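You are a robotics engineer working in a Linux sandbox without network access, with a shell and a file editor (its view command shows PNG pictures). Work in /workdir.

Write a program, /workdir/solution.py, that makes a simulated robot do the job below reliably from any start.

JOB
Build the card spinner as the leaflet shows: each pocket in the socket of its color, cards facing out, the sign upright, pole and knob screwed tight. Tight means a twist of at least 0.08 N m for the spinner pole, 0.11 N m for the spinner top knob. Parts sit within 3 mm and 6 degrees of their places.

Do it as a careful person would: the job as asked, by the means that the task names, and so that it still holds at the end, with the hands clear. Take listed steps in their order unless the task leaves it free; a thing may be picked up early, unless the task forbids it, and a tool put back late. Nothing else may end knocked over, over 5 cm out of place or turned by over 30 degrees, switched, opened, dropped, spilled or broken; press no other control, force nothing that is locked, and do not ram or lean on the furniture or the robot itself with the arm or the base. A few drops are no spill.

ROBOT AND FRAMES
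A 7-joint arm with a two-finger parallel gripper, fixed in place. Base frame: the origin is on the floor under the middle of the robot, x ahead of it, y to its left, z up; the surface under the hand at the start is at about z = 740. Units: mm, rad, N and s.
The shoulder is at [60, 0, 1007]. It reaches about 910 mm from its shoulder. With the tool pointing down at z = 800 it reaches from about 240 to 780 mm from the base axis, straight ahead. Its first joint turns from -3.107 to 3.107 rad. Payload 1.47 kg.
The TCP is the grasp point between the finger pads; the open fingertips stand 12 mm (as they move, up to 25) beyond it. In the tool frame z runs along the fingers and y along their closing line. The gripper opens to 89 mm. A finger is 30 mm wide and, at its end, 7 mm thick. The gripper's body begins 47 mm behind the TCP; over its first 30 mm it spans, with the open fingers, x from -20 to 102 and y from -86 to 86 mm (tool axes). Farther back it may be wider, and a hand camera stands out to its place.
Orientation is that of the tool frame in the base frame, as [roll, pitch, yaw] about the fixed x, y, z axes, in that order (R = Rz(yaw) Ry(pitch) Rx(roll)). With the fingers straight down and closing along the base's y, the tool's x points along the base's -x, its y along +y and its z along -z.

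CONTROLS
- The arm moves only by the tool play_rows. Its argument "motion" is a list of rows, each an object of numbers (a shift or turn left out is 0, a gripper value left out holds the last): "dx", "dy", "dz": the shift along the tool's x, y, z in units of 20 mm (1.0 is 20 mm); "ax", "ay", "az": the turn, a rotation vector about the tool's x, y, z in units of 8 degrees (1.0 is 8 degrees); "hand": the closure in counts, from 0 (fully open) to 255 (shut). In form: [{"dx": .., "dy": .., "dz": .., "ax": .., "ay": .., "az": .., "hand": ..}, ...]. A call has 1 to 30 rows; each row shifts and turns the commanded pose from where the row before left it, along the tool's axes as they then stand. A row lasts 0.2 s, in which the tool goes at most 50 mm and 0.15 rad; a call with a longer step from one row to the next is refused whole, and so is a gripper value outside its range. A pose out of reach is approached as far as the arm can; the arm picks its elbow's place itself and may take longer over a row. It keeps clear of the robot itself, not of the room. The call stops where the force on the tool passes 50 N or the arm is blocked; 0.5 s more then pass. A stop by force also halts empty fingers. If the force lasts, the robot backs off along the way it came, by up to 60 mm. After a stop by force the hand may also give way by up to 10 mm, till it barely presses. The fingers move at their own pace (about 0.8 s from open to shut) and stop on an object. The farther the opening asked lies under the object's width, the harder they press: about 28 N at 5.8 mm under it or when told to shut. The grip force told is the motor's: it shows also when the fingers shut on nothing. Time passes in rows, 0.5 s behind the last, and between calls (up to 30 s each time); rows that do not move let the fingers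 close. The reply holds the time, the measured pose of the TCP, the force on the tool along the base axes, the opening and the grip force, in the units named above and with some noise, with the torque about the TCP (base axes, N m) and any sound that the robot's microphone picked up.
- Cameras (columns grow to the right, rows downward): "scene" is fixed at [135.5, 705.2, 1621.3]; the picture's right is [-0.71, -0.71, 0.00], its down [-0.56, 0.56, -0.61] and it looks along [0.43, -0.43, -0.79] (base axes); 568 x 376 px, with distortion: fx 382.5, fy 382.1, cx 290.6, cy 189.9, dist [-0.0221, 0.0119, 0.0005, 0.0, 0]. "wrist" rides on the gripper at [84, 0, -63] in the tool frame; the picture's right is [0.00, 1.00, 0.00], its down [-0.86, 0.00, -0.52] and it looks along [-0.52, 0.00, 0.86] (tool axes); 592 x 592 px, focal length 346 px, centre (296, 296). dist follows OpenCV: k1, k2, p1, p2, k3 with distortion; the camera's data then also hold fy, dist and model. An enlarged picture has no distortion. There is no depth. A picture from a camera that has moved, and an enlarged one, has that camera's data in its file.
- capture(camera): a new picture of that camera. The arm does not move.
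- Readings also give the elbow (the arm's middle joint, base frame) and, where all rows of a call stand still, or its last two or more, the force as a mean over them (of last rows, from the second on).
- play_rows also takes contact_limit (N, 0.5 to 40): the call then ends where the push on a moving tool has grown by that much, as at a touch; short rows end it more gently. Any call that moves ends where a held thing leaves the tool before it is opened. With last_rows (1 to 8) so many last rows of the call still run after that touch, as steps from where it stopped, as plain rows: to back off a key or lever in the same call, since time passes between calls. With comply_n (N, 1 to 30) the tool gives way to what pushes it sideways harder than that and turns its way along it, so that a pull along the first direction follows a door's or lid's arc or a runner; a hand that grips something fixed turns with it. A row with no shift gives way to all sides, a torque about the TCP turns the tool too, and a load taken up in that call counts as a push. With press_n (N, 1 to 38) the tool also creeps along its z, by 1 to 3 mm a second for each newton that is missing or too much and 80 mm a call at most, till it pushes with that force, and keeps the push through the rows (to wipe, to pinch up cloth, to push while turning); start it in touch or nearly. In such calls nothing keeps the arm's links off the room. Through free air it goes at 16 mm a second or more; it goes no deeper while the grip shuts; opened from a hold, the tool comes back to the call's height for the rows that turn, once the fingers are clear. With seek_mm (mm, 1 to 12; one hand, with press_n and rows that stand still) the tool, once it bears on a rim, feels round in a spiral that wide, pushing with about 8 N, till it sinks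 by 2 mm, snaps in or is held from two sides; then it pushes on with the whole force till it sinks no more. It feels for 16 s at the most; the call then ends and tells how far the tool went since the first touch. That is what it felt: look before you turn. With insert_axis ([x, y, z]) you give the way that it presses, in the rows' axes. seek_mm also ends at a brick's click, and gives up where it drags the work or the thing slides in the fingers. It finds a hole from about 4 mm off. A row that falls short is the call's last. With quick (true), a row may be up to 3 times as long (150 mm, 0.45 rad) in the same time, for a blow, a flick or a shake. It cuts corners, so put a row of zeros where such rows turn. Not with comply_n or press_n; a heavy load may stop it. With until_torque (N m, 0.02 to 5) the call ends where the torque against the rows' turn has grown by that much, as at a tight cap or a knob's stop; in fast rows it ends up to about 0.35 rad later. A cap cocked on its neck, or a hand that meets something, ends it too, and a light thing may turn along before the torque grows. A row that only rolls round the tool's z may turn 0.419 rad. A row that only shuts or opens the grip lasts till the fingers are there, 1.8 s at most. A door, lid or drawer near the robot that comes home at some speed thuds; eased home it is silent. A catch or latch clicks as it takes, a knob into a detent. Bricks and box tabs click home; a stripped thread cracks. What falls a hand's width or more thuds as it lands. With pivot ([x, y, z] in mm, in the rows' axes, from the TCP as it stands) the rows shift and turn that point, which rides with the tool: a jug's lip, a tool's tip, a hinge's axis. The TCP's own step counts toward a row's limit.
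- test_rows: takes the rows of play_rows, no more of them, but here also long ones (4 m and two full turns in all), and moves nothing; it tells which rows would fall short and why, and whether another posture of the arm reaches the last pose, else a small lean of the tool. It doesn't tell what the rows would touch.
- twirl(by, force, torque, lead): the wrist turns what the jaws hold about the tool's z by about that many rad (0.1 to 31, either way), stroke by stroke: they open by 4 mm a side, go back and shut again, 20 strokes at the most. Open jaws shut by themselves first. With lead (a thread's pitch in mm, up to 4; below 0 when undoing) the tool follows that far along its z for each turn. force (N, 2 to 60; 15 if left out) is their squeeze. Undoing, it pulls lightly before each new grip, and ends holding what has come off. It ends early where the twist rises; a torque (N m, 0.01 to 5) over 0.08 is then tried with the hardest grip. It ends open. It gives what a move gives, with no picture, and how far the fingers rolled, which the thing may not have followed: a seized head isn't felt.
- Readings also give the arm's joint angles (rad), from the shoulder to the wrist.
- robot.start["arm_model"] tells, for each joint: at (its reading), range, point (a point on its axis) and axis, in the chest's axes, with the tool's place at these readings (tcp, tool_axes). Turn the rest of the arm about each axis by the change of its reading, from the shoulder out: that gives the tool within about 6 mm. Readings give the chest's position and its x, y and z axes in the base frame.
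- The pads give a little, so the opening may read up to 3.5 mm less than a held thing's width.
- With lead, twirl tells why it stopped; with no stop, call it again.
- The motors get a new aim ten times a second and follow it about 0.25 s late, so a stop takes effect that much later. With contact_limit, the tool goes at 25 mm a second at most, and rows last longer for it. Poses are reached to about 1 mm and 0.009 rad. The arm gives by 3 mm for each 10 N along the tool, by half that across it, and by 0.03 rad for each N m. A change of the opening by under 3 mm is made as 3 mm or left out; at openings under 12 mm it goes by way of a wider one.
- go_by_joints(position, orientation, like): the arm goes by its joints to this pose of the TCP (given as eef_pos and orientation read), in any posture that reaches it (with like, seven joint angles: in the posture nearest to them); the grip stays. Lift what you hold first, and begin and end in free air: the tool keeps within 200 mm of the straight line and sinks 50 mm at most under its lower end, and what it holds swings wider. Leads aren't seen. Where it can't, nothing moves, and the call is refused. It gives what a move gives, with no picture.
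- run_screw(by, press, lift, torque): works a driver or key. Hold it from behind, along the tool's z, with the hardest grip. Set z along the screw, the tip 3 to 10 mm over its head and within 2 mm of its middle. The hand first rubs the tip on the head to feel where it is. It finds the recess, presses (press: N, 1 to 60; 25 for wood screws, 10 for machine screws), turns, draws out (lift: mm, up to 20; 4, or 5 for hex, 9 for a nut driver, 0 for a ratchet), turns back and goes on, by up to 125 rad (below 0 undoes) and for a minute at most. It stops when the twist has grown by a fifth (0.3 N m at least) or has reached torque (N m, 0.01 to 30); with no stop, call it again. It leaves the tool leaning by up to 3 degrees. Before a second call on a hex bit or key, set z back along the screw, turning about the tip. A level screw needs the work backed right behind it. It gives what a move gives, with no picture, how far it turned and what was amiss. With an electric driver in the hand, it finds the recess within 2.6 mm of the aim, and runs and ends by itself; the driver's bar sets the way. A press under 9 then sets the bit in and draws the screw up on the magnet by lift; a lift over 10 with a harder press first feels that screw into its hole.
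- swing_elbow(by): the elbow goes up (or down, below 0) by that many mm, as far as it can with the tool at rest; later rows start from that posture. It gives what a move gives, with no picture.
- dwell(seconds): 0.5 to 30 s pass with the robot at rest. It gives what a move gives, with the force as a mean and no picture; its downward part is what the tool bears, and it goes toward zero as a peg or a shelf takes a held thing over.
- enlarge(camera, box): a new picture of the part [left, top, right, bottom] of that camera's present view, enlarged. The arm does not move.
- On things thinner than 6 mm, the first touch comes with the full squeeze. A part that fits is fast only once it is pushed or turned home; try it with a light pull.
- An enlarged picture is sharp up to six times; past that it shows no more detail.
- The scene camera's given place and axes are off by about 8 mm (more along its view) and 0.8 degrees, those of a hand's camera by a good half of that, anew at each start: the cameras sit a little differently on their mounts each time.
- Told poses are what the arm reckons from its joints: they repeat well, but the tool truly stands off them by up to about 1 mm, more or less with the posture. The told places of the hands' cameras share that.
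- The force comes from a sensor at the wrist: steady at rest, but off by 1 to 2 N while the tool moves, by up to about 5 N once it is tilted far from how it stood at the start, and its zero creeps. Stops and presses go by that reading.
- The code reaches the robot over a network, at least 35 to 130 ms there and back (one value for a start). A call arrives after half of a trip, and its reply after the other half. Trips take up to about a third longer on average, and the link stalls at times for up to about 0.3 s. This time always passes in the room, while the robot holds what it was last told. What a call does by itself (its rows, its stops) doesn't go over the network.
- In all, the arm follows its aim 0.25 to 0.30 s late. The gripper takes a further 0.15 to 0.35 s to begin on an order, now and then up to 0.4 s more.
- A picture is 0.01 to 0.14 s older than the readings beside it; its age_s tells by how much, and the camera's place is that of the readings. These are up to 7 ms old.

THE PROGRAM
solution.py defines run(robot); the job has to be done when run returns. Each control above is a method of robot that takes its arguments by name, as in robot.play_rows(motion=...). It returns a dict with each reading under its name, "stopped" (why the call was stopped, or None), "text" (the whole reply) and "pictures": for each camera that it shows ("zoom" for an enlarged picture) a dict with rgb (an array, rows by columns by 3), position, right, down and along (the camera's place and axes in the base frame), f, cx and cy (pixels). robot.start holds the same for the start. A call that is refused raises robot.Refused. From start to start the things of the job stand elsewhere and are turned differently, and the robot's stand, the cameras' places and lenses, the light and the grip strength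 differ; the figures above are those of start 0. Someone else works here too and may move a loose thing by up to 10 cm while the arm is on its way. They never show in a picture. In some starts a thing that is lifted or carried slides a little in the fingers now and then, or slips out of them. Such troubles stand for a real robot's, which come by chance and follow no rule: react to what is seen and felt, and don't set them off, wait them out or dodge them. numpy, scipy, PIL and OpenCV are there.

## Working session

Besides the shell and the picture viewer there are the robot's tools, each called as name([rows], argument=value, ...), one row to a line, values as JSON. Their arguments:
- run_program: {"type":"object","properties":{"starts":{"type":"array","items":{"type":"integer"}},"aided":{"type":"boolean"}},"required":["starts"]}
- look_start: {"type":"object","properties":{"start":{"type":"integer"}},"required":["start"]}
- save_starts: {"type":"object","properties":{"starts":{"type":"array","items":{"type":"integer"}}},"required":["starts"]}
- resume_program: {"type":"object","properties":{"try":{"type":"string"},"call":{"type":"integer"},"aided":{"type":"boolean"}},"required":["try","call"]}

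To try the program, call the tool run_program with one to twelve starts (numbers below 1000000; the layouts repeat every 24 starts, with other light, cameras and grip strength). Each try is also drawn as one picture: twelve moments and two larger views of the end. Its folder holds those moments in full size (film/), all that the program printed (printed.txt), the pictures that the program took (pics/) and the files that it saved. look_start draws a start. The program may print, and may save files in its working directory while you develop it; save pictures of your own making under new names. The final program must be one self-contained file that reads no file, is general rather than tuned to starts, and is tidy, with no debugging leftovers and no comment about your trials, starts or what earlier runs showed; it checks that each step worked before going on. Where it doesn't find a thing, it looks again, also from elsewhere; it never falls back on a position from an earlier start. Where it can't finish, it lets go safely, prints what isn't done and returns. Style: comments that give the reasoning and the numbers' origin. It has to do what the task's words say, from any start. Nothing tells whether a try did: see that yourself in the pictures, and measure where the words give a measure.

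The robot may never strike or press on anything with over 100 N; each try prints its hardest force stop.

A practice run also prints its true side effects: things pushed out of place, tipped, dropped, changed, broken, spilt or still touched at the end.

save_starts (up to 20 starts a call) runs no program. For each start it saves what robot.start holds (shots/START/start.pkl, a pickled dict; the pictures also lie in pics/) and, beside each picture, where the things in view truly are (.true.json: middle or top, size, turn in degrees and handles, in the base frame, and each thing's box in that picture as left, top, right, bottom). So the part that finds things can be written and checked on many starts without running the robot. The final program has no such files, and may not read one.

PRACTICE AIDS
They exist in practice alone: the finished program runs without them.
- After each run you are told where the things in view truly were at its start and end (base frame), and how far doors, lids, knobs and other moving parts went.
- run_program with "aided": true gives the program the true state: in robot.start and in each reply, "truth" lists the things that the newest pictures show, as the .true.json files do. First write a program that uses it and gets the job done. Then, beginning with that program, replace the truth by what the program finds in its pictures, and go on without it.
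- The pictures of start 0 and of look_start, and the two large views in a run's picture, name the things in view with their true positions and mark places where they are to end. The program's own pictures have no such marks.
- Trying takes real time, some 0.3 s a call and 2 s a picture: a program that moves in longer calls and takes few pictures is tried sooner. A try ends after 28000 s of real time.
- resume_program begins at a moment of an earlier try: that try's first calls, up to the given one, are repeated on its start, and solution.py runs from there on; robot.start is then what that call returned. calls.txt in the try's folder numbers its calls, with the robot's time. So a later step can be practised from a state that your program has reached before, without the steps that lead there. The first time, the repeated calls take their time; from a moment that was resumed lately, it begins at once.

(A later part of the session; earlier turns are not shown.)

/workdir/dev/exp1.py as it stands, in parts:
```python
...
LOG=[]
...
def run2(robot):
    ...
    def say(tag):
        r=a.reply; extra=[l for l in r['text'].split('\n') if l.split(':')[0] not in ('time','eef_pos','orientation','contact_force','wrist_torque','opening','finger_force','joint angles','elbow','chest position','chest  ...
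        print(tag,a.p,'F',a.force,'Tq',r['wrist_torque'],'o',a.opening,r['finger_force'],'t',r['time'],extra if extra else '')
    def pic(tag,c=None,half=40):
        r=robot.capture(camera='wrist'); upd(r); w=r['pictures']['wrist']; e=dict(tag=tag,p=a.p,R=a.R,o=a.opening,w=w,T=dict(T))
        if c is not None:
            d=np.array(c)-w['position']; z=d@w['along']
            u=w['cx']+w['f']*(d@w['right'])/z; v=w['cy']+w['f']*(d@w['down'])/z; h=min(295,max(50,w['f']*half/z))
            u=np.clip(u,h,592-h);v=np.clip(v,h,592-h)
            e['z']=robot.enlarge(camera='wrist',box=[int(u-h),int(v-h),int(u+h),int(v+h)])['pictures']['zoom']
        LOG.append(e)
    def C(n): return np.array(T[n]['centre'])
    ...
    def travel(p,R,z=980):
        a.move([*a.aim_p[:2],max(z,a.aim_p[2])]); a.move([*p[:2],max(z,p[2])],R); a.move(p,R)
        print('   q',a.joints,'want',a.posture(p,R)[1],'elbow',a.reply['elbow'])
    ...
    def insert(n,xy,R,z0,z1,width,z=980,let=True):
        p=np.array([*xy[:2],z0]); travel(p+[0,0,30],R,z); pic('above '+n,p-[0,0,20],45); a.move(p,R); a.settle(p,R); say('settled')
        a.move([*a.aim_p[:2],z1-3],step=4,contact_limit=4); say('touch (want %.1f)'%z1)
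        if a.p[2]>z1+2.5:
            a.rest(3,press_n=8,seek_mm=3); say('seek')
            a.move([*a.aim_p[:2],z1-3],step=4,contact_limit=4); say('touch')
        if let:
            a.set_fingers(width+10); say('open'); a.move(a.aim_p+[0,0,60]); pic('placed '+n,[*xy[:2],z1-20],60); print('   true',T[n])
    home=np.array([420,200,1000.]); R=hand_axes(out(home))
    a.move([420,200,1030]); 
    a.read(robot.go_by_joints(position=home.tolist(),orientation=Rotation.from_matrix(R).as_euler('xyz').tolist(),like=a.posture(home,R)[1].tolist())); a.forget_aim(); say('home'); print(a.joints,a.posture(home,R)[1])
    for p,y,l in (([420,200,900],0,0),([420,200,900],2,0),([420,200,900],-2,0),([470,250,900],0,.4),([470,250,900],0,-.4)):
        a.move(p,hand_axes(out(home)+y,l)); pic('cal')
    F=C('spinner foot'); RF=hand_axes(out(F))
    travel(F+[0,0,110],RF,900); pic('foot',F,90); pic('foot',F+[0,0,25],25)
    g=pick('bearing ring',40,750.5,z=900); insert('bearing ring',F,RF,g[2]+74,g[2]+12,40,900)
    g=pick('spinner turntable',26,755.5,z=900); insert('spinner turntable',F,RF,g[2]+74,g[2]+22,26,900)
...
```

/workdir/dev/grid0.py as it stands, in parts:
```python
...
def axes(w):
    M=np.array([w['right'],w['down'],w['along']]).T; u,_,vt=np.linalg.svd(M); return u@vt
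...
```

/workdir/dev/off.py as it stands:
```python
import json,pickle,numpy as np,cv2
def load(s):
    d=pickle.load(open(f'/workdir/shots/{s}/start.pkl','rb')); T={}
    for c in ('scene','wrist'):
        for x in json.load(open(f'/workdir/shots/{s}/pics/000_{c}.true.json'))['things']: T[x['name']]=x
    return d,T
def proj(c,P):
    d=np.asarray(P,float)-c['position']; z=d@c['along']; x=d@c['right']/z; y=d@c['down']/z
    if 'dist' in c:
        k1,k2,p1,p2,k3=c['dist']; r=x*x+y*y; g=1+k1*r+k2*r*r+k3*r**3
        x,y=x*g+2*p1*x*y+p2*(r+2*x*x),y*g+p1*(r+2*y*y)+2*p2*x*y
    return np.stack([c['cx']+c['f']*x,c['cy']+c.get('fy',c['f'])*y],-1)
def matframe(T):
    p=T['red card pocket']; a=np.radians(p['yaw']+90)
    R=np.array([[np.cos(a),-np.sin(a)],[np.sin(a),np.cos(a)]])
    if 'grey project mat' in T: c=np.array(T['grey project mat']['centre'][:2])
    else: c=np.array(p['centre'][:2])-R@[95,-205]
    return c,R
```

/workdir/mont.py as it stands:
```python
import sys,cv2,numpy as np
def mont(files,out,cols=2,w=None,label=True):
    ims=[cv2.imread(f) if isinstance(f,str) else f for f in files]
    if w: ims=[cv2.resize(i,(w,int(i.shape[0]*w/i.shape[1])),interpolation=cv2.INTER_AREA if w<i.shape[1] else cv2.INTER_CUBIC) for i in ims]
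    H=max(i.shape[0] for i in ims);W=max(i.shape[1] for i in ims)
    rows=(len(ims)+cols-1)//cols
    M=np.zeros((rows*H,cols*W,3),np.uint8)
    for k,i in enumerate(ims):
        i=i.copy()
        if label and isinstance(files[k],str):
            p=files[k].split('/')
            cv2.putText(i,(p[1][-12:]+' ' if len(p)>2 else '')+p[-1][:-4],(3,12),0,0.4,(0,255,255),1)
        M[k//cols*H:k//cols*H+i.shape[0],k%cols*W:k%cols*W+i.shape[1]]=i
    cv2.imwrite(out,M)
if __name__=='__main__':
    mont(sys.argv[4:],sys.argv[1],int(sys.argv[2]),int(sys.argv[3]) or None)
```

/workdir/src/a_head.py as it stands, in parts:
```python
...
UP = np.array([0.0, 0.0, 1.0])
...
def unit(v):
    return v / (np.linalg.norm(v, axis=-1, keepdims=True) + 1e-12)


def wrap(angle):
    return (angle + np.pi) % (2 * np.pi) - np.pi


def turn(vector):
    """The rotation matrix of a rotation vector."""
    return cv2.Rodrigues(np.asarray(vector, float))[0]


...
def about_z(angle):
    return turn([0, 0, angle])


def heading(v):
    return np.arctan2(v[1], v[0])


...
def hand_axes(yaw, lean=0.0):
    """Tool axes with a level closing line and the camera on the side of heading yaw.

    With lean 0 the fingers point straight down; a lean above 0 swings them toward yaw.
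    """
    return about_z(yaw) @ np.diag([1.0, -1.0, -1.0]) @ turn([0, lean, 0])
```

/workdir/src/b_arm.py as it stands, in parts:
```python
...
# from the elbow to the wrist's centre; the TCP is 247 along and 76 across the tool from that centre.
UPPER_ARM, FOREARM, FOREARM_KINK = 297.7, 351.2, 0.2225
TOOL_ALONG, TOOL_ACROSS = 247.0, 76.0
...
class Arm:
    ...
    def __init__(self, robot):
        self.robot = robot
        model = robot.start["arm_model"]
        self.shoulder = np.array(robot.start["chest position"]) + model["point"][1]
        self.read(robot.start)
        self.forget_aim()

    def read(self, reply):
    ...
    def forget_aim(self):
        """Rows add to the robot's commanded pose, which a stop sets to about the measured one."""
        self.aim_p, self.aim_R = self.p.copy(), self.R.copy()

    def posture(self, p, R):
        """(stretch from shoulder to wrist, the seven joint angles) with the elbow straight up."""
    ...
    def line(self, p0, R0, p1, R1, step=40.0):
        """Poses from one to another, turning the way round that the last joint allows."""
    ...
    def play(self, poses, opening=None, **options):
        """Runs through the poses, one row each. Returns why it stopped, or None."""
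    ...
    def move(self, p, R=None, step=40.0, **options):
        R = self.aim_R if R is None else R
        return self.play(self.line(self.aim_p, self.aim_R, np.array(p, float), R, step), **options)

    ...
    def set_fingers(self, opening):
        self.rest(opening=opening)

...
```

```bash
cd /workdir; sed 's/stopped in row [0-9]*: the force on the tool changed.*got/CONTACT/; s/; the commanded pose is now the measured one//' runs/006_start15/printed.txt | cut -c1-260 | head -62; Z=(runs/006_start15/pics/*zoom.png); echo ${#Z[@]};  python3 mont.py tmp/a.png 5 340 ${Z[@]:0:20}
```

```text
home [419.8 200.4 999.8] F [-0.1  0.   0.1] Tq [0.01, -0.02, 0.01] o 88.7 0.1 t 5.3 
[ 0.45 -0.21  0.05  2.17  0.02  1.19 -0.01] [ 0.51 -0.21  0.    2.17  0.    1.18  0.  ]
   q [ 0.36  0.29 -0.07  1.89  0.02  0.96 -0.01] want [0.3  0.29 0.   1.89 0.   0.96 0.  ] elbow [186.0, 44.0, 1272.7]
   q [ 0.84  0.74  0.22  1.38 -0.18  1.03  0.1 ] want [ 0.99  0.73  0.    1.39 -0.    1.02  0.  ] elbow [210.2, 183.0, 1187.0]
down [411.9 538.8 774.2] F [0.1 0.1 0.3] Tq [0.0, 0.02, 0.0] o 56.1 0.1 t 48.5 
shut bearing ring [412.1 539.1 774.4] F [ 0.  -0.1  0.3] Tq [0.02, 0.01, 0.0] o 39.1 27.6 t 51.4 ['mean force: [0.03, 0.06, 0.23]']
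lift [412.  539.  814.6] F [0.1 0.1 0.1] Tq [0.0, 0.02, 0.0] o 39.1 27.8 t 54.0 ['mean force: [0.05, 0.15, 0.04]']
   q [ 0.32  0.31 -0.02  1.91  0.01  0.92 -0.01] want [0.3  0.31 0.   1.91 0.   0.92 0.  ] elbow [192.0, 41.9, 1270.1]
settled [571.5 159.1 848.6] F [-0.1  0.1  0.2] Tq [0.0, -0.01, 0.0] o 39.1 27.3 t 66.6 
touch (want 786.4) [571.1 158.5 792.5] F [-0.2  0.   0.7] Tq [0.01, 0.01, 0.0] o 39.1 27.8 t 71.1 ["CONTACT"]
seek [572.  160.  790.7] F [0.1 0.  0.7] Tq [0.0, 0.04, 0.0] o 36.9 27.1 t 86.3 ['mean force: [-0.28, -0.42, 7.68]', 'the tool went since the first touch: [0.8, 1.2, -1.5]', 'stopped in row 3: it sank and bears again, or is held from two sides']
touch [572.3 160.3 790.8] F [0.1 0.  0.4] Tq [0.02, 0.03, 0.01] o 36.9 27.4 t 87.4 ["CONTACT"]
open [572.3 160.3 790.8] F [0.  0.  0.2] Tq [0.02, 0.01, 0.01] o 49.9 0.0 t 88.6 ['mean force: [0.04, -0.01, 0.27]']
   true {'name': 'bearing ring', 'centre': [571.0, 160.0, 772.0], 'size': [40.0, 40.0, 10.0], 'yaw': 87.0, 'tilt': 0, 'foot_top_z': [767.0, 777.0]}
   q [ 0.64  0.8   0.13  1.26 -0.1   1.09  0.05] want [ 0.73  0.8   0.    1.26 -0.    1.09  0.  ] elbow [252.9, 153.0, 1174.0]
down [554.2 441.1 780.6] F [ 0.  -0.3  0.4] Tq [0.06, 0.01, 0.01] o 41.9 0.0 t 105.9 
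shut spinner turntable [554.2 441.1 780.6] F [0.3 0.  0.3] Tq [0.1, 0.02, -0.04] o 25.7 27.9 t 108.9 ['mean force: [0.23, -0.2, 0.43]']
lift [554.4 441.3 820.4] F [ 0.2  0.  -0.7] Tq [0.02, 0.04, 0.0] o 25.7 28.3 t 111.4 ['mean force: [0.16, -0.1, -0.74]']
   q [ 0.31  0.3  -0.01  1.9   0.    0.94 -0.01] want [ 0.3   0.3   0.    1.9  -0.    0.94  0.  ] elbow [190.9, 41.0, 1271.1]
settled [571.1 158.9 854.8] F [-0.3 -0.5 -0.4] Tq [0.09, -0.02, 0.0] o 25.7 28.0 t 123.4 
touch (want 802.6) [571.9 159.2 808.6] F [-0.3 -0.2  0.6] Tq [0.07, 0.01, 0.01] o 25.7 28.1 t 127.2 ["CONTACT"]
seek [572.2 159.3 806.6] F [0.3 0.  1. ] Tq [0.06, 0.05, 0.0] o 23.9 27.8 t 139.3 ['mean force: [-0.46, -0.62, 7.01]', 'the tool went since the first touch: [0.3, 0.0, -2.1]', 'stopped in row 3: it sank and bears again, or is held from two sides']
touch [572.2 159.3 806.6] F [ 0.6 -0.1  0.9] Tq [0.05, 0.08, 0.01] o 23.9 27.8 t 140.5 ["CONTACT"]
open [572.1 159.3 806.6] F [ 0.1 -0.4  0.3] Tq [0.07, 0.03, 0.0] o 35.6 0.0 t 141.8 ['mean force: [0.21, -0.25, 0.44]']
   true {'name': 'spinner turntable', 'centre': [571.0, 159.0, 786.0], 'size': [168.0, 168.0, 19.0], 'yaw': 39.0, 'tilt': 0, 'foot_top_z': [777.0, 796.0]}
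   q [ 0.34 -0.14 -0.    2.63  0.01  0.65 -0.01] want [ 0.34 -0.14  0.    2.64  0.    0.65  0.  ] elbow [70.9, 3.9, 1303.9]
down [395.1 117.4 775.7] F [ 0.1 -0.7  0.6] Tq [0.13, 0.04, 0.01] o 38.4 0.0 t 157.3 
shut brass collar [395.1 117.4 775.7] F [ 0.3 -0.8  0.7] Tq [0.14, 0.05, 0.01] o 22.3 28.0 t 159.5 ['mean force: [0.24, -0.79, 0.85]']
lift [394.9 117.3 815.9] F [ 0.3 -0.7  0.3] Tq [0.12, 0.06, 0.0] o 22.3 27.5 t 162.1 ['mean force: [0.24, -0.64, 0.15]']
   q [ 0.3   0.31 -0.    1.9   0.01  0.93 -0.  ] want [ 0.3   0.31  0.    1.91 -0.    0.93  0.  ] elbow [193.1, 40.9, 1270.1]
settled [571.2 159.1 849.8] F [ 0.  -0.6  0.3] Tq [0.11, 0.02, 0.0] o 22.3 28.2 t 170.3 
touch (want 816.7) [571.5 159.  822.1] F [-0.1 -0.4  0.3] Tq [0.1, 0.02, 0.01] o 21.1 28.1 t 173.0 ["CONTACT"]
seek [570.9 158.1 820.6] F [4.  8.2 5.6] Tq [0.24, 0.02, -0.02] o 21.1 28.2 t 190.2 ['mean force: [0.15, 0.07, 7.74]', 'the tool went since the first touch: [-1.5, -1.4, -1.3]']
touch [570.8 158.1 820.7] F [ 0.  -0.4  0.8] Tq [0.1, 0.03, 0.01] o 21.1 27.6 t 191.2 ["CONTACT"]
open [570.8 158.1 820.6] F [ 0.1 -0.5  0.2] Tq [0.09, 0.04, 0.01] o 32.5 0.0 t 192.6 ['mean force: [0.15, -0.5, 0.29]']
   true {'name': 'brass collar', 'centre': [570.0, 158.0, 801.0], 'size': [23.0, 23.0, 10.0], 'yaw': 130.0, 'tilt': 0, 'foot_top_z': [796.0, 805.0]}
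   q [-0.12 -0.22 -0.34  2.46 -0.1   0.89  0.08] want [-0.47 -0.21  0.    2.47  0.    0.88 -0.  ] elbow [43.0, -15.8, 1303.9]
down [ 398.2 -173.1  845.2] F [ 0.3 -0.7  0.4] Tq [0.12, 0.06, 0.01] o 32.5 0.1 t 209.0 
shut spinner pole [ 398.2 -173.1  845.3] F [ 0.3 -0.7  0.5] Tq [0.1, 0.07, 0.0] o 16.1 28.3 t 211.2 ['mean force: [0.29, -0.73, 0.51]']
lift [ 397.7 -173.7  884.9] F [ 0.  -0.7 -0.2] Tq [0.11, 0.02, -0.01] o 16.1 27.9 t 213.8 ['mean force: [0.08, -0.7, -0.23]']
   q [ 0.25  0.24  0.06  1.83 -0.02  1.07  0.02] want [0.3  0.24 0.   1.83 0.   1.08 0.  ] elbow [176.1, 32.9, 1279.1]
settled [571.5 159.  905.9] F [ 0.3 -0.7 -0.3] Tq [0.12, 0.06, 0.01] o 16.1 28.3 t 226.5 
touch (want 891.3) [570.3 159.1 893.9] F [-2.2 -0.2  1.2] Tq [0.17, 0.08, 0.01] o 15.5 28.4 t 228.2 ["CONTACT"]
seek [570.1 158.8 893.5] F [ 0.2  0.2 -0.1] Tq [0.16, -0.02, 0.0] o 15.5 27.8 t 236.1 ['mean force: [-1.62, -1.37, 7.36]', 'the tool went since the first touch: [-0.3, -0.3, -0.3]', 'stopped in row 3: it sank and bears again, or is held from two sides']
touch [570.1 158.9 893.5] F [-0.3 -0.1  0.5] Tq [0.11, 0.0, 0.01] o 15.5 28.3 t 237.2 ["CONTACT"]
twirl [569.4 158.4 892. ] F [ 0.  -0.5 -0.1] Tq [0.1, 0.02, 0.01] o 24.5 0.1 t 277.4 ['mean force: [0.07, -0.51, -0.08]', 'fingers rolled: 12.008', 'strokes: 5']
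[ 0.48  0.28 -0.19  1.92  0.07  0.93  2.53]
{'name': 'spinner pole', 'centre': [571.0, 159.0, 870.0], 'size': [16.0, 16.0, 125.0], 'yaw': -25.0, 'tilt': 0, 'foot_top_z': [807.0, 933.0]} -77.0 39.0
twirl [569.4 158.6 890.7] F [ 0.3 -0.4 -0.2] Tq [0.07, 0.06, 0.01] o 24.5 0.1 t 320.3 ['mean force: [0.12, -0.52, -0.13]', 'fingers rolled: 6.51', 'strokes: 5', 'stopped: the twist at the wrist rose to the torque asked for']
[ 0.16  0.27  0.15  1.93 -0.05  0.92 -0.18]
{'name': 'spinner pole', 'centre': [571.0, 159.0, 869.0], 'size': [16.0, 16.0, 125.0], 'yaw': -47.0, 'tilt': 0, 'foot_top_z': [806.0, 931.0]} -77.0 39.0
twirl [569.5 158.6 890.7] F [-0.3 -0.2  0.1] Tq [0.03, -0.03, 0.0] o 24.5 0.0 t 332.4 ['mean force: [-0.16, -0.16, 0.01]', 'fingers rolled: 0.017', 'strokes: 2', 'stopped: the twist at the wrist rose to the torque asked for']
[ 0.17  0.27  0.14  1.93 -0.04  0.92 -0.09]
{'name': 'spinner pole', 'centre': [571.0, 159.0, 869.0], 'size': [16.0, 16.0, 125.0], 'yaw': -50.0, 'tilt': 0, 'foot_top_z': [806.0, 931.0]} -77.0 39.0
twirl [569.6 158.7 890.7] F [-0.1 -0.4  0.1] Tq [0.05, 0.0, 0.0] o 24.5 0.1 t 343.8 ['mean force: [-0.13, -0.29, 0.01]', 'fingers rolled: 0.0', 'strokes: 2', 'stopped: the twist at the wrist rose to the torque asked for']
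[ 0.17  0.27  0.14  1.93 -0.04  0.91 -0.08]
{'name': 'spinner pole', 'centre': [571.0, 159.0, 869.0], 'size': [16.0, 16.0, 125.0], 'yaw': -50.0, 'tilt': 0, 'foot_top_z': [806.0, 931.0]} -77.0 39.0
22
```

View /workdir/tmp/a.png

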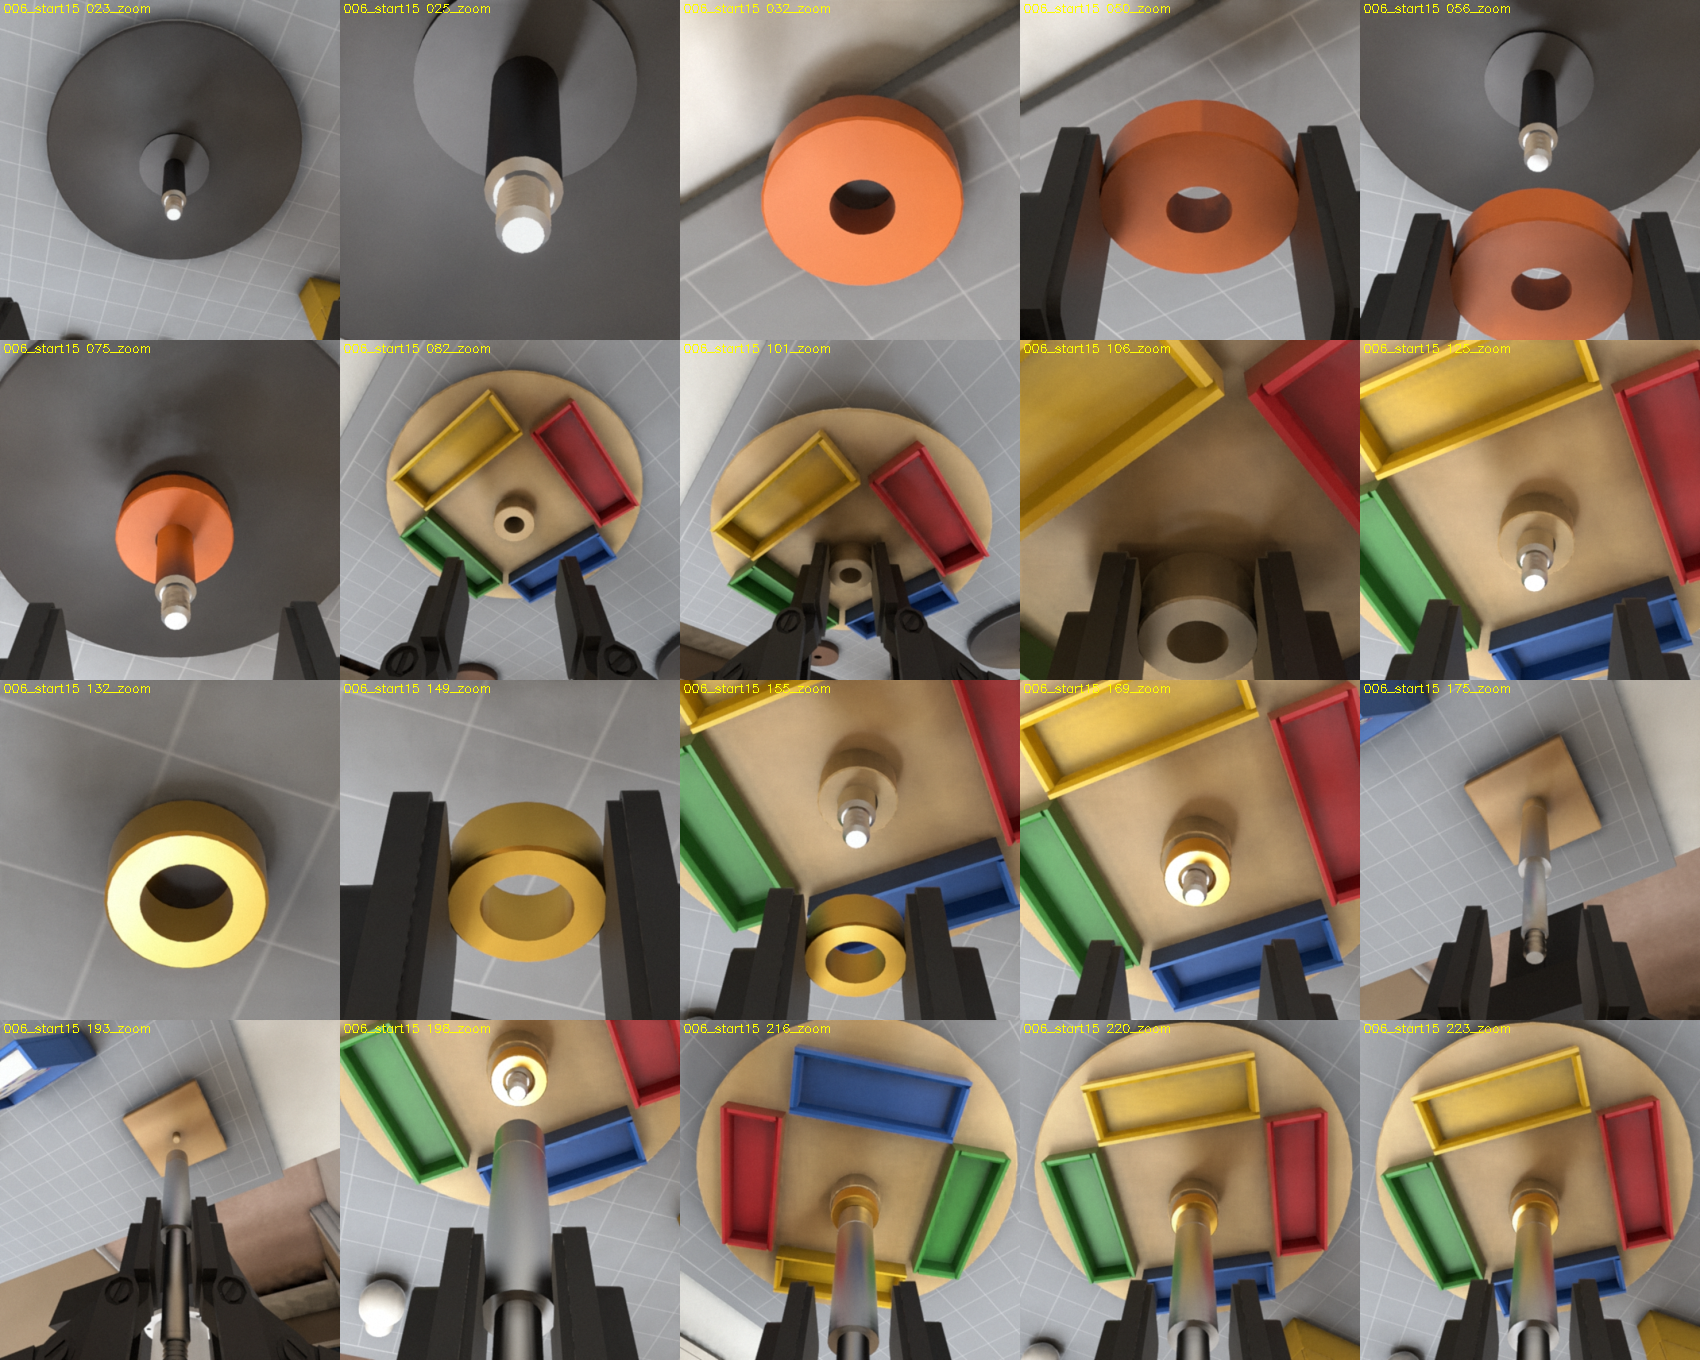

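```bash
cd /workdir; cat > src/c_view.py <<'E'

# ---------------------------------------------------------------- pictures and the camera's mount

MAT_TOP = 749.0   # the table is at 740 and the mat is 9 thick; the calibration refines it
GRID = 25.0       # pitch of the lines printed on the mat


class View:
    """One picture with its camera; the columns of axes are right, down and along."""

    def __init__(self, picture, mount=np.zeros(6)):
        u, _, vt = np.linalg.svd(np.array([picture[k] for k in ("right", "down", "along")]).T)
        self.told = np.array(picture["position"], float), u @ vt
        self.rgb = np.ascontiguousarray(picture["rgb"])
        self.f, self.middle = picture["f"], np.array([picture["cx"], picture["cy"]])
        self.size = np.array(self.rgb.shape[1::-1])
        # Logarithms make an edge's contrast the same in light and in shade.
        self.log = np.log(self.rgb.astype(np.float32) + 14)
        self.fingers = []
        self.remount(mount)

    def remount(self, mount):
        """mount: the camera's true offset (3) and turn (3) from its told place, in its own axes."""
        self.eye = self.told[0] + self.told[1] @ mount[:3]
        self.axes = self.told[1] @ turn(mount[3:6])

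    def depth(self, points):
        return (points - self.eye) @ self.axes[:, 2]

    def project(self, points):
        local = (points - self.eye) @ self.axes
        return self.middle + self.f * local[..., :2] / np.maximum(local[..., 2:], 1.0)

    def shows(self, points, border=3):
        uv = self.project(points)
        return ((uv > border) & (uv < self.size - border)).all(-1) & (self.depth(points) > 20)

    def on_plane(self, uv, z):
        """Where the rays of pixels meet the level z."""
        flat = (np.asarray(uv, float) - self.middle) / self.f
        rays = flat @ self.axes[:, :2].T + self.axes[:, 2]
        return self.eye + rays * ((z - self.eye[2]) / np.minimum(rays[..., 2:], -0.05))


def sample(image, uv):
    """Bilinear values at pixel coordinates, in which the first pixel's middle is (0.5, 0.5)."""
    grid = (uv.reshape(-1, uv.shape[-2], 2) - 0.5).astype(np.float32)
    values = cv2.remap(image, grid, None, cv2.INTER_LINEAR, borderMode=cv2.BORDER_REPLICATE)
    return values.reshape(uv.shape[:-1] + image.shape[2:])


def grid_lines(view, farthest):
    """Sub-pixel points on thin, faint, bright lines, with each line's heading on the mat."""
    grey = view.log.mean(2)
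    x, y, xx, xy, yy = (ndimage.gaussian_filter(grey, 1.2, order=o)
                        for o in ((0, 1), (1, 0), (0, 2), (1, 1), (2, 0)))
    across = 0.5 * np.arctan2(-2 * xy, yy - xx)
    nx, ny = np.cos(across), np.sin(across)
    crest = xx * nx * nx + 2 * xy * nx * ny + yy * ny * ny
    shift = -(x * nx + y * ny) / np.minimum(crest, -1e-6)
    contrast = ndimage.maximum_filter(grey, 9) - ndimage.minimum_filter(grey, 9)
    good = ((crest < -0.0035) & (abs(xx + yy - crest) < -0.3 * crest) & (contrast < 0.33)
            & (abs(shift * nx) <= 0.5) & (abs(shift * ny) <= 0.5))
    # Grain makes short crests only; a line's crest goes on for many pixels.
    labels, _ = ndimage.label(good, np.ones((3, 3)))
    good &= np.bincount(labels.ravel())[labels] >= 7
    normal = np.stack([nx[good], ny[good]], 1)
    uv = np.argwhere(good)[:, ::-1] + 0.5 + normal * shift[good][:, None]
    at = view.on_plane(uv, MAT_TOP)
    along = view.on_plane(uv + normal[:, ::-1] * [1, -1], MAT_TOP) - at
    near = np.linalg.norm(at - view.eye, axis=1) < farthest
    return uv[near], heading(along[near].T)


def grid_heading(headings):
    """The grid's heading, up to quarter turns."""
    angle = np.angle(np.exp(4j * headings).sum()) / 4
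    for _ in range(3):
        off = wrap(4 * (headings - angle)) / 4
        angle += np.median(off[abs(off) < 0.15])
    return angle


def calibrate(views):
    """Finds the mount for which the mat's grid falls on itself in views of different yaw and lean.

    Returns the mount, the mat's height, the grid's heading and the share of line points that agree.
    """
    lines = [grid_lines(view, 420) for view in views]
    angle = grid_heading(np.concatenate([headings for _, headings in lines]))
    points, families = [], []
    for uv, headings in lines:
        keep = np.flatnonzero(abs(wrap(4 * (headings - angle))) < 0.5)
        keep = keep[::max(1, len(keep) // 600)]
        points.append(uv[keep])
        families.append((abs(np.cos(headings[keep] - angle)) > 0.7).astype(int))
    family = np.concatenate(families)

    def crosswise(mount, z, grid_angle):
        """Each point's coordinate across its line."""
        for view in views:
            view.remount(mount)
        at = np.concatenate([view.on_plane(uv, z) for view, uv in zip(views, points)]) - views[0].told[0]
        return (at * about_z(grid_angle).T[family]).sum(1)

    def phases(c):
        wave = np.exp(2j * np.pi * c / GRID)
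        return np.array([wave[family == k].sum() for k in (0, 1)])

    def misfit(x):
        return (crosswise(x[:6], x[6], x[7]) - x[8:][family] + GRID / 2) % GRID - GRID / 2

    # The grid repeats, so the offset is first searched over all that a mount may be off by.
    zero = crosswise(np.zeros(6), MAT_TOP, angle)
    slopes = np.array([crosswise(step, MAT_TOP, angle) - zero for step in np.eye(6)[:3]])
    offsets = np.array(list(itertools.product(range(-15, 16, 3), range(-15, 16, 3), range(-33, 34, 3))))
    best = max(offsets, key=lambda offset: abs(phases(zero + offset @ slopes)).sum())
    x = np.r_[best, 0, 0, 0, MAT_TOP, angle, np.angle(phases(zero + best @ slopes)) * GRID / (2 * np.pi)]
    for scale in (3.0, 1.0, 0.4):
        x = least_squares(misfit, x, loss="cauchy", f_scale=scale, x_scale="jac").x
    share = np.mean(abs(misfit(x)) < 0.8)
    return x[:6], x[6], x[7], share

E
cat > dev/lib.py <<'E'
import sys,glob,pickle,json
sys.path.insert(0,'/workdir'); sys.path.insert(0,'/workdir/dev')
from mont import mont
from off import load,matframe
for _f in sorted(glob.glob('/workdir/src/*.py')): exec(compile(open(_f).read(),_f,'exec'))
np.set_printoptions(precision=2,suppress=True,linewidth=170)
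def rlog(r): return pickle.load(open(glob.glob(f'/workdir/runs/{r:03d}_*/log.pkl')[0],'rb'))
def rect(view,o,ex,ey,hx,hy,s=6,step=5):
    X,Y=np.meshgrid(np.arange(-hx,hx,1/s)+.5/s,np.arange(hy,-hy,-1/s)-.5/s)
    im=sample(view.rgb,view.project(np.array(o)+X[...,None]*ex+Y[...,None]*ey))[...,::-1].copy()
    for x in range(-hx//step*step,hx,step):
        u=int((x+hx)*s); cv2.line(im,(u,0),(u,8),(0,0,255)); 
        if x%(2*step)==0: cv2.putText(im,str(x),(u-8,20),0,.4,(0,0,255))
        for y in range(-hy//step*step,hy,step): cv2.circle(im,(u,int((hy-y)*s)),1,(255,0,255),-1)
    for y in range(-hy//step*step,hy,step):
        if y%(2*step)==0: cv2.putText(im,str(y),(2,int((hy-y)*s)+4),0,.4,(0,0,255))
    return im
E
cat > dev/t1.py <<'E'
from lib import *
import time
L=rlog(5); V=[View(L[i]['w']) for i in (0,2,4,6,7)]; t=time.time(); r=calibrate(V); print(r[0][:3],np.degrees(r[0][3:]),r[1:],time.time()-t); m0=r[0]
L6=rlog(6); V=[View(l['w']) for l in L6[:5]]; r=calibrate(V); print(r[0][:3],np.degrees(r[0][3:]),r[1:]); m15=r[0]
V=[View(l['w']) for l in L6 if l['tag'] in ('cal','hover bearing ring','hover brass collar','hover spinner turntable')]; r=calibrate(V); print(r[0][:3],np.degrees(r[0][3:]),r[1:])
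pickle.dump({0:m0,15:m15},open('/workdir/dev/mounts.pkl','wb'))
L4=rlog(4)
ims=[]
v=View(L4[18]['z'],m0); a=np.radians(-89.0); ex=np.array([np.cos(a),np.sin(a),0]); ey=np.cross(UP,ex)
ims.append(rect(v,[561,137,833],ex,ey,42,22,9))
v=View(L4[20]['z'],m0); ims.append(rect(v,np.array([561,137,749+42])-10*ey,ex,UP,42,46,8))
l=[l for l in L6 if l['tag']=='hover spinner turntable'][0]; v=View(l['z'],m15); a=np.radians(80); ex=np.array([np.cos(a),np.sin(a),0]); ey=np.cross(UP,ex)
ims.append(rect(v,[554,441,768],ex,ey,90,90,4.4))
ims.append(rect(v,[554,441,754],ex,ey,90,90,4.4))
mont(ims,'/workdir/tmp/a.png',2)
E
cd dev; python3 t1.py
```

```text
[ -4.87  -2.73 -15.99] [ 0.24  0.31 -0.21] (np.float64(749.0052367488321), np.float64(0.019865412093692428), np.float64(0.9071837253655436)) 0.6621143817901611
[-0.28 -3.   -1.51] [ 0.23 -0.54  0.44] (np.float64(749.0461793744801), np.float64(-0.007059124687066668), np.float64(0.8899289864428663))
[-0.28 -2.8  -1.52] [ 0.27 -0.55  0.59] (np.float64(749.1058169351182), np.float64(-0.00945893271553023), np.float64(0.8571989785896681))
```

View /workdir/tmp/a.png

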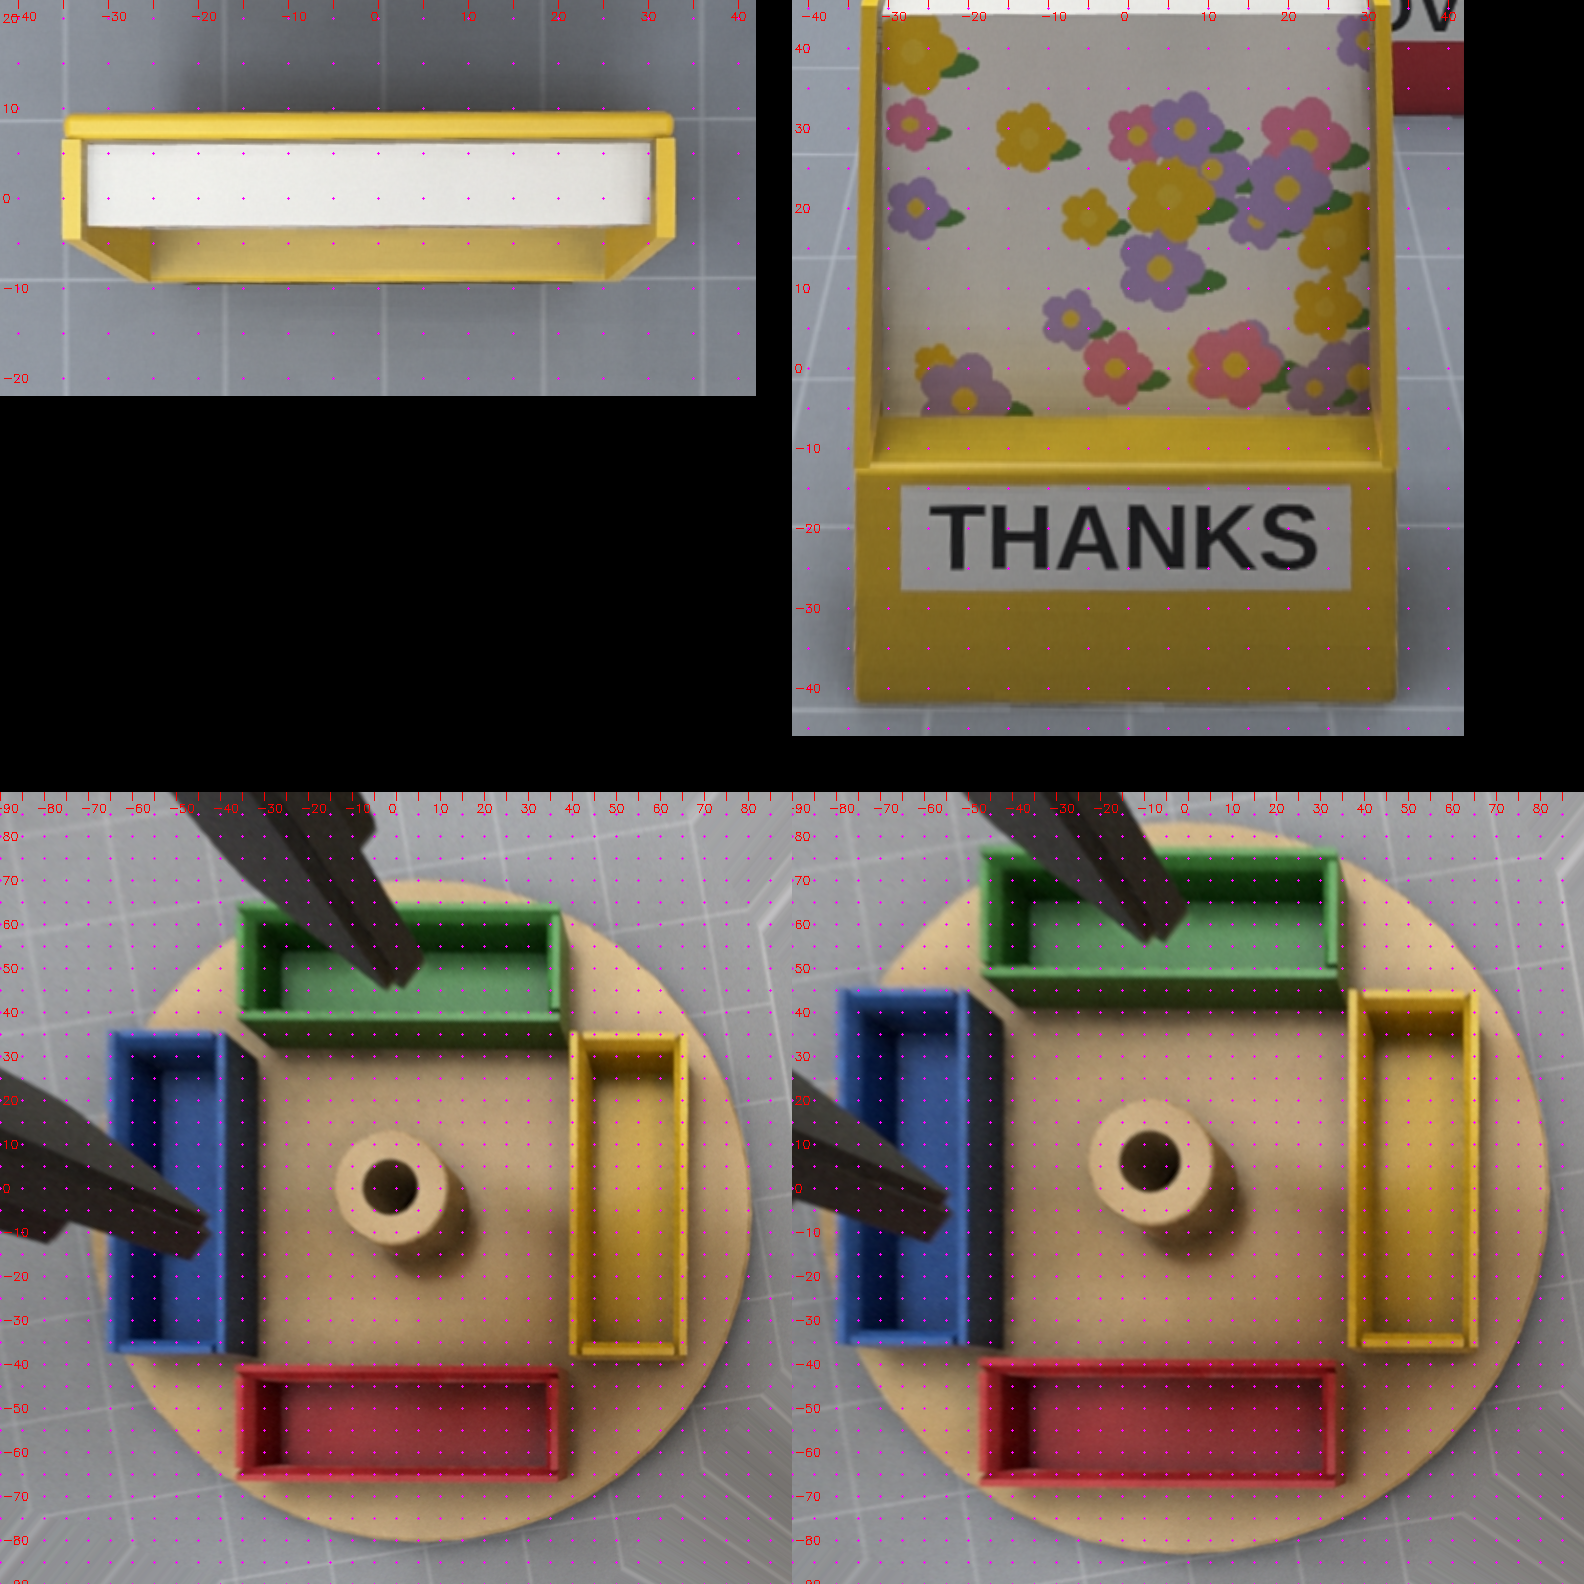

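```bash
cd /workdir; sed -i 's|        model = robot.start\["arm_model"\]||; s|self.shoulder = np.array(robot.start\["chest position"\]) + model\["point"\]\[1\]|self.shoulder = np.array(robot.start["chest position"]) + [SHOULDER_AHEAD, 0, 0]|; s|^UPPER_ARM, FOREARM, FOREARM_KINK = 297.7|SHOULDER_AHEAD, UPPER_ARM, FOREARM, FOREARM_KINK = 60.0, 297.7|' src/b_arm.py; python3 - <<'E'
import re
s=open('/workdir/src/b_arm.py').read().replace("self.robot = robot\n\n","self.robot = robot\n"); open('/workdir/src/b_arm.py','w').write(s)
s=open('/workdir/dev/exp1.py').read()
head=s[:s.index("    home=np.array")]
open('/workdir/dev/exphead.py','w').write(head)
E
cat > dev/exp2.py <<'E'
    def jq(tag): print(tag,a.p,'q',a.joints,'canon',a.posture(a.p,a.R)[1],'elbow',a.reply['elbow'],'t',a.reply['time'],a.reply['stopped'])
    def spin_to(p,y0,y1):
        n=int(abs(y1-y0)/.1)+1; p0=a.aim_p
        a.play([(p0+(np.array(p)-p0)*k/n,hand_axes(y0+(y1-y0)*k/n)) for k in range(1,n+1)])
    a.move([480,150,1020]); a.move([480,150,1020],hand_axes(0)); jq('start')
    a.move([560,-110,1000],hand_axes(0)); a.move([560,-110,930]); jq('a')
    spin_to([560,-110,930],0,-np.pi); jq('az-.22')
    for y in (-70,-40,0,40,80):
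        a.move([560,y,930]); jq('y%d'%y)
    a.move([560,80,860+60]); jq('low')
    a.move([560,80,1000]); spin_to([480,150,1020],-np.pi,0); jq('back')
    a.read(robot.swing_elbow(by=200)); a.forget_aim(); say('swing'); jq('swung')
    a.move([480,150,1020],hand_axes(0)); jq('after')
    sc=View(robot.capture(camera='scene')['pictures']['scene'])
    for y,o in ((0.3+np.pi/2,89),(0.3+np.pi/2,30),(0.3,30),(0.3,89)):
        a.move([420,0,1020],hand_axes(y-0.3+0.9-np.pi/2*(y>1)*2,-0.0)); a.set_fingers(o)
        uv=sc.project(a.p+[0,0,70]); r=robot.enlarge(camera='scene',box=[int(uv[0]-95),int(max(0,uv[1]-63)),int(uv[0]+95),int(max(0,uv[1]-63)+126)])
        LOG.append(dict(tag='grip',p=a.p,R=a.R,o=a.opening,z=r['pictures']['zoom']))
    a.move([480,150,1020],hand_axes(0)); pic('x')
    K=C('spinner top knob')
    for y,l in ((0.5,0.5),(1.6,0),(-1.6,0),(0.2,-.3)):
        R=hand_axes(y,l); travel(K-R@[0,0,85],R,1000); pic('knob',K,28)
    a.move([400,190,1020],hand_axes(0))
E
cat src/a_head.py src/b_arm.py src/c_view.py dev/exphead.py dev/exp2.py > solution.py; tail -3 runs/006_start15/calls.txt
```

```text
198 346.3 s play_rows
199 346.4 s capture
200 346.4 s enlarge
```

resume_program(try="runs/006_start15", call=198, aided=true)

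```text
start 15: the program ran to its end; ended at 427 s after 54 calls; force stops 0; side effects: none; picture: runs/007_start15/film.png
truly, at the start (base frame, mm): spinner foot middle [571.0, 159.0, 783.0], turned -77.0 degrees; bearing ring middle [412.0, 539.0, 754.0], turned 138.0 degrees; spinner turntable middle [554.0, 441.0, 758.0], turned 80.0 degrees; brass collar middle [395.0, 118.0, 754.0], turned 143.0 degrees; red card pocket middle [605.0, -55.0, 791.0], turned -90.0 degrees; yellow card pocket middle [496.0, 1.0, 791.0], turned -90.0 degrees; green card pocket middle [604.0, -170.0, 791.0], turned -90.0 degrees; blue card pocket middle [495.0, -114.0, 791.0], turned -90.0 degrees; sign plate middle [362.0, 332.0, 753.0], turned -129.0 degrees; sign drum middle [535.0, -232.0, 766.0], turned 79.0 degrees; spinner pole middle [399.0, -173.0, 824.0], turned -90.0 degrees; spinner top knob middle [375.0, 192.0, 763.0], turned -176.0 degrees; grey project mat middle [512.0, 151.0, 744.0], turned -90.0 degrees
truly, at the end (base frame, mm): spinner foot middle [571.0, 159.0, 783.0], turned -77.0 degrees; spinner turntable middle [571.0, 159.0, 786.0], turned 39.0 degrees; brass collar middle [570.0, 158.0, 801.0], turned 130.0 degrees; red card pocket middle [605.0, -55.0, 791.0], turned -90.0 degrees; yellow card pocket middle [496.0, 1.0, 791.0], turned -90.0 degrees; green card pocket middle [604.0, -170.0, 791.0], turned -90.0 degrees; blue card pocket middle [495.0, -114.0, 791.0], turned -90.0 degrees; sign plate middle [362.0, 332.0, 753.0], turned -129.0 degrees; sign drum middle [535.0, -232.0, 766.0], turned 79.0 degrees; spinner pole middle [571.0, 159.0, 869.0], turned -50.0 degrees; spinner top knob middle [375.0, 192.0, 763.0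], turned -176.0 degrees; grey project mat middle [512.0, 151.0, 744.0], turned -90.0 degrees
   1.24  0.34] elbow [77.1, 12.2, 1304.1] t 349.3 None
a [ 560.8 -110.9  929.4] q [-0.12  0.18 -0.11  1.93  0.02  1.03 -0.24] canon [-0.22  0.18  0.    1.93  0.    1.03 -0.22] elbow [162.1, -18.0, 1285.8] t 352.9 None
az-.22 [ 560.9 -110.6  930.2] q [ 0.12  0.19 -0.36  1.93  0.07  1.03  2.87] canon [-0.22  0.18  0.    1.93 -0.    1.03  2.93] elbow [164.1, -5.9, 1286.1] t 360.4 None
y-70 [560.2 -70.8 930.1] q [ 0.17  0.16 -0.33  1.97  0.06  1.02  2.96] canon [-0.14  0.15  0.    1.97 -0.    1.02  3.  ] elbow [157.0, -0.0, 1288.0] t 361.4 None
y-40 [560.6 -41.3 930. ] q [ 0.21  0.15 -0.3   1.98  0.05  1.02  3.02] canon [-0.08  0.14  0.    1.98 -0.    1.02  3.06] elbow [154.0, 3.8, 1289.0] t 362.2 None
y0 [560.8  -0.2 929.7] q [ 0.56  0.16 -0.59  1.98  0.1   1.02  3.06] canon [ 0.    0.14  0.    1.98 -0.    1.02  3.14] elbow [153.0, 24.0, 1289.0] t 363.4 None
y40 [560.6  38.5 930.2] q [ 0.96  0.23 -0.94  1.97  0.21  1.04  3.06] canon [ 0.08  0.14  0.    1.98 -0.    1.02 -3.06] elbow [150.9, 55.1, 1285.0] t 364.4 None
y80 [561.   78.8 930.2] q [ 1.17  0.32 -1.11  1.95  0.33  1.07  3.06] canon [ 0.16  0.16  0.    1.96 -0.    1.03 -2.98] elbow [148.1, 88.1, 1277.0] t 365.3 None
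low [560.2  79.1 920. ] q [ 1.16  0.34 -1.09  1.97  0.34  1.04  3.05] canon [ 0.16  0.17  0.    1.98 -0.    1.   -2.98] elbow [151.2, 90.0, 1275.9] t 366.3 None
back [ 480.3  148.9 1018.9] q [ 1.64 -0.31 -1.16  2.   -0.3   1.28  0.58] canon [ 0.34 -0.11  0.    2.01 -0.    1.24  0.34] elbow [113.0, -67.0, 1292.1] t 375.1 None
swing [ 480.4  149.2 1019. ] F [-0.4 -0.2 -0.1] Tq [0.03, -0.03, 0.01] o 39.7 0.1 t 376.0 ['out of reach, approached as far as the arm can: row 1']
swung [ 480.4  149.2 1019. ] q [ 1.56 -0.26 -1.1   2.   -0.25  1.27  0.54] canon [ 0.34 -0.11  0.    2.01  0.    1.24  0.34] elbow [106.1, -54.0, 1296.2] t 376.0 None
after [ 479.8  149.8 1020.1] q [ 1.56 -0.27 -1.1   2.   -0.25  1.27  0.54] canon [ 0.34 -0.11  0.    2.01 -0.    1.24  0.34] elbow [106.1, -54.0, 1296.2] t 376.8 None
   q [ 1.25 -0.62 -1.03  2.96 -1.56  0.36  1.15] want [ 0.27 -0.25  0.    2.79  0.77  0.16 -0.97] elbow [56.0, -154.0, 1262.1]
   q [ 1.99 -0.82 -1.39  2.49 -0.94  1.09 -0.35] want [ 0.55 -0.14  0.    2.57 -0.    0.71 -1.05] elbow [192.0, -167.9, 1213.9]
   q [ 1.23 -0.18 -0.69  2.57 -0.17  0.72  2.28] want [ 0.55 -0.14  0.    2.57 -0.    0.71  2.15] elbow [87.9, -22.1, 1302.9]
   q [ 2.46 -0.38 -1.92  2.21 -0.28  1.11  0.54] want [0.48 0.14 0.   2.22 0.09 1.08 0.23] elbow [188.9, -41.1, 1272.1]
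```

```bash
cd /workdir; cat > dev/t2.py <<'E'
from lib import *
L=rlog(7); m=pickle.load(open('mounts.pkl','rb'))[15]
ims=[]
for l in L[:4]:
    v=View(l['z']); R=l['R']; d=R.T@unit(l['p']-v.eye); print(d)
    e=R[:,0] if abs(d[0])<abs(d[1]) else R[:,1]
    ims.append(rect(v,l['p']-R[:,2]*80,e,-R[:,2],130,120,1.6,20))
for l in L[5:]:
    v=View(l['z'],m); K=np.array(l['T']['spinner top knob']['centre']); a=np.radians(-176); ex=np.array([np.cos(a),np.sin(a),0]); print(v.eye-K)
    ims.append(rect(v,K,ex,np.cross(UP,ex),24,22,8.6))
mont(ims,'/workdir/tmp/a.png',4)
E
cd dev; python3 t2.py; cd ..; python3 mont.py tmp/b.png 2 568 $(ls runs/007_start15/pics/*zoom.png | head -4)
```

```text
[-0.01 -0.63  0.78]
[-0.01 -0.63  0.78]
[ 0.63 -0.    0.78]
[ 0.63 -0.    0.78]
[  6.75   1.41 175.07]
[ -0.89  89.53 150.34]
[ -3.51 -89.85 150.86]
[127.1   24.79 117.07]
```

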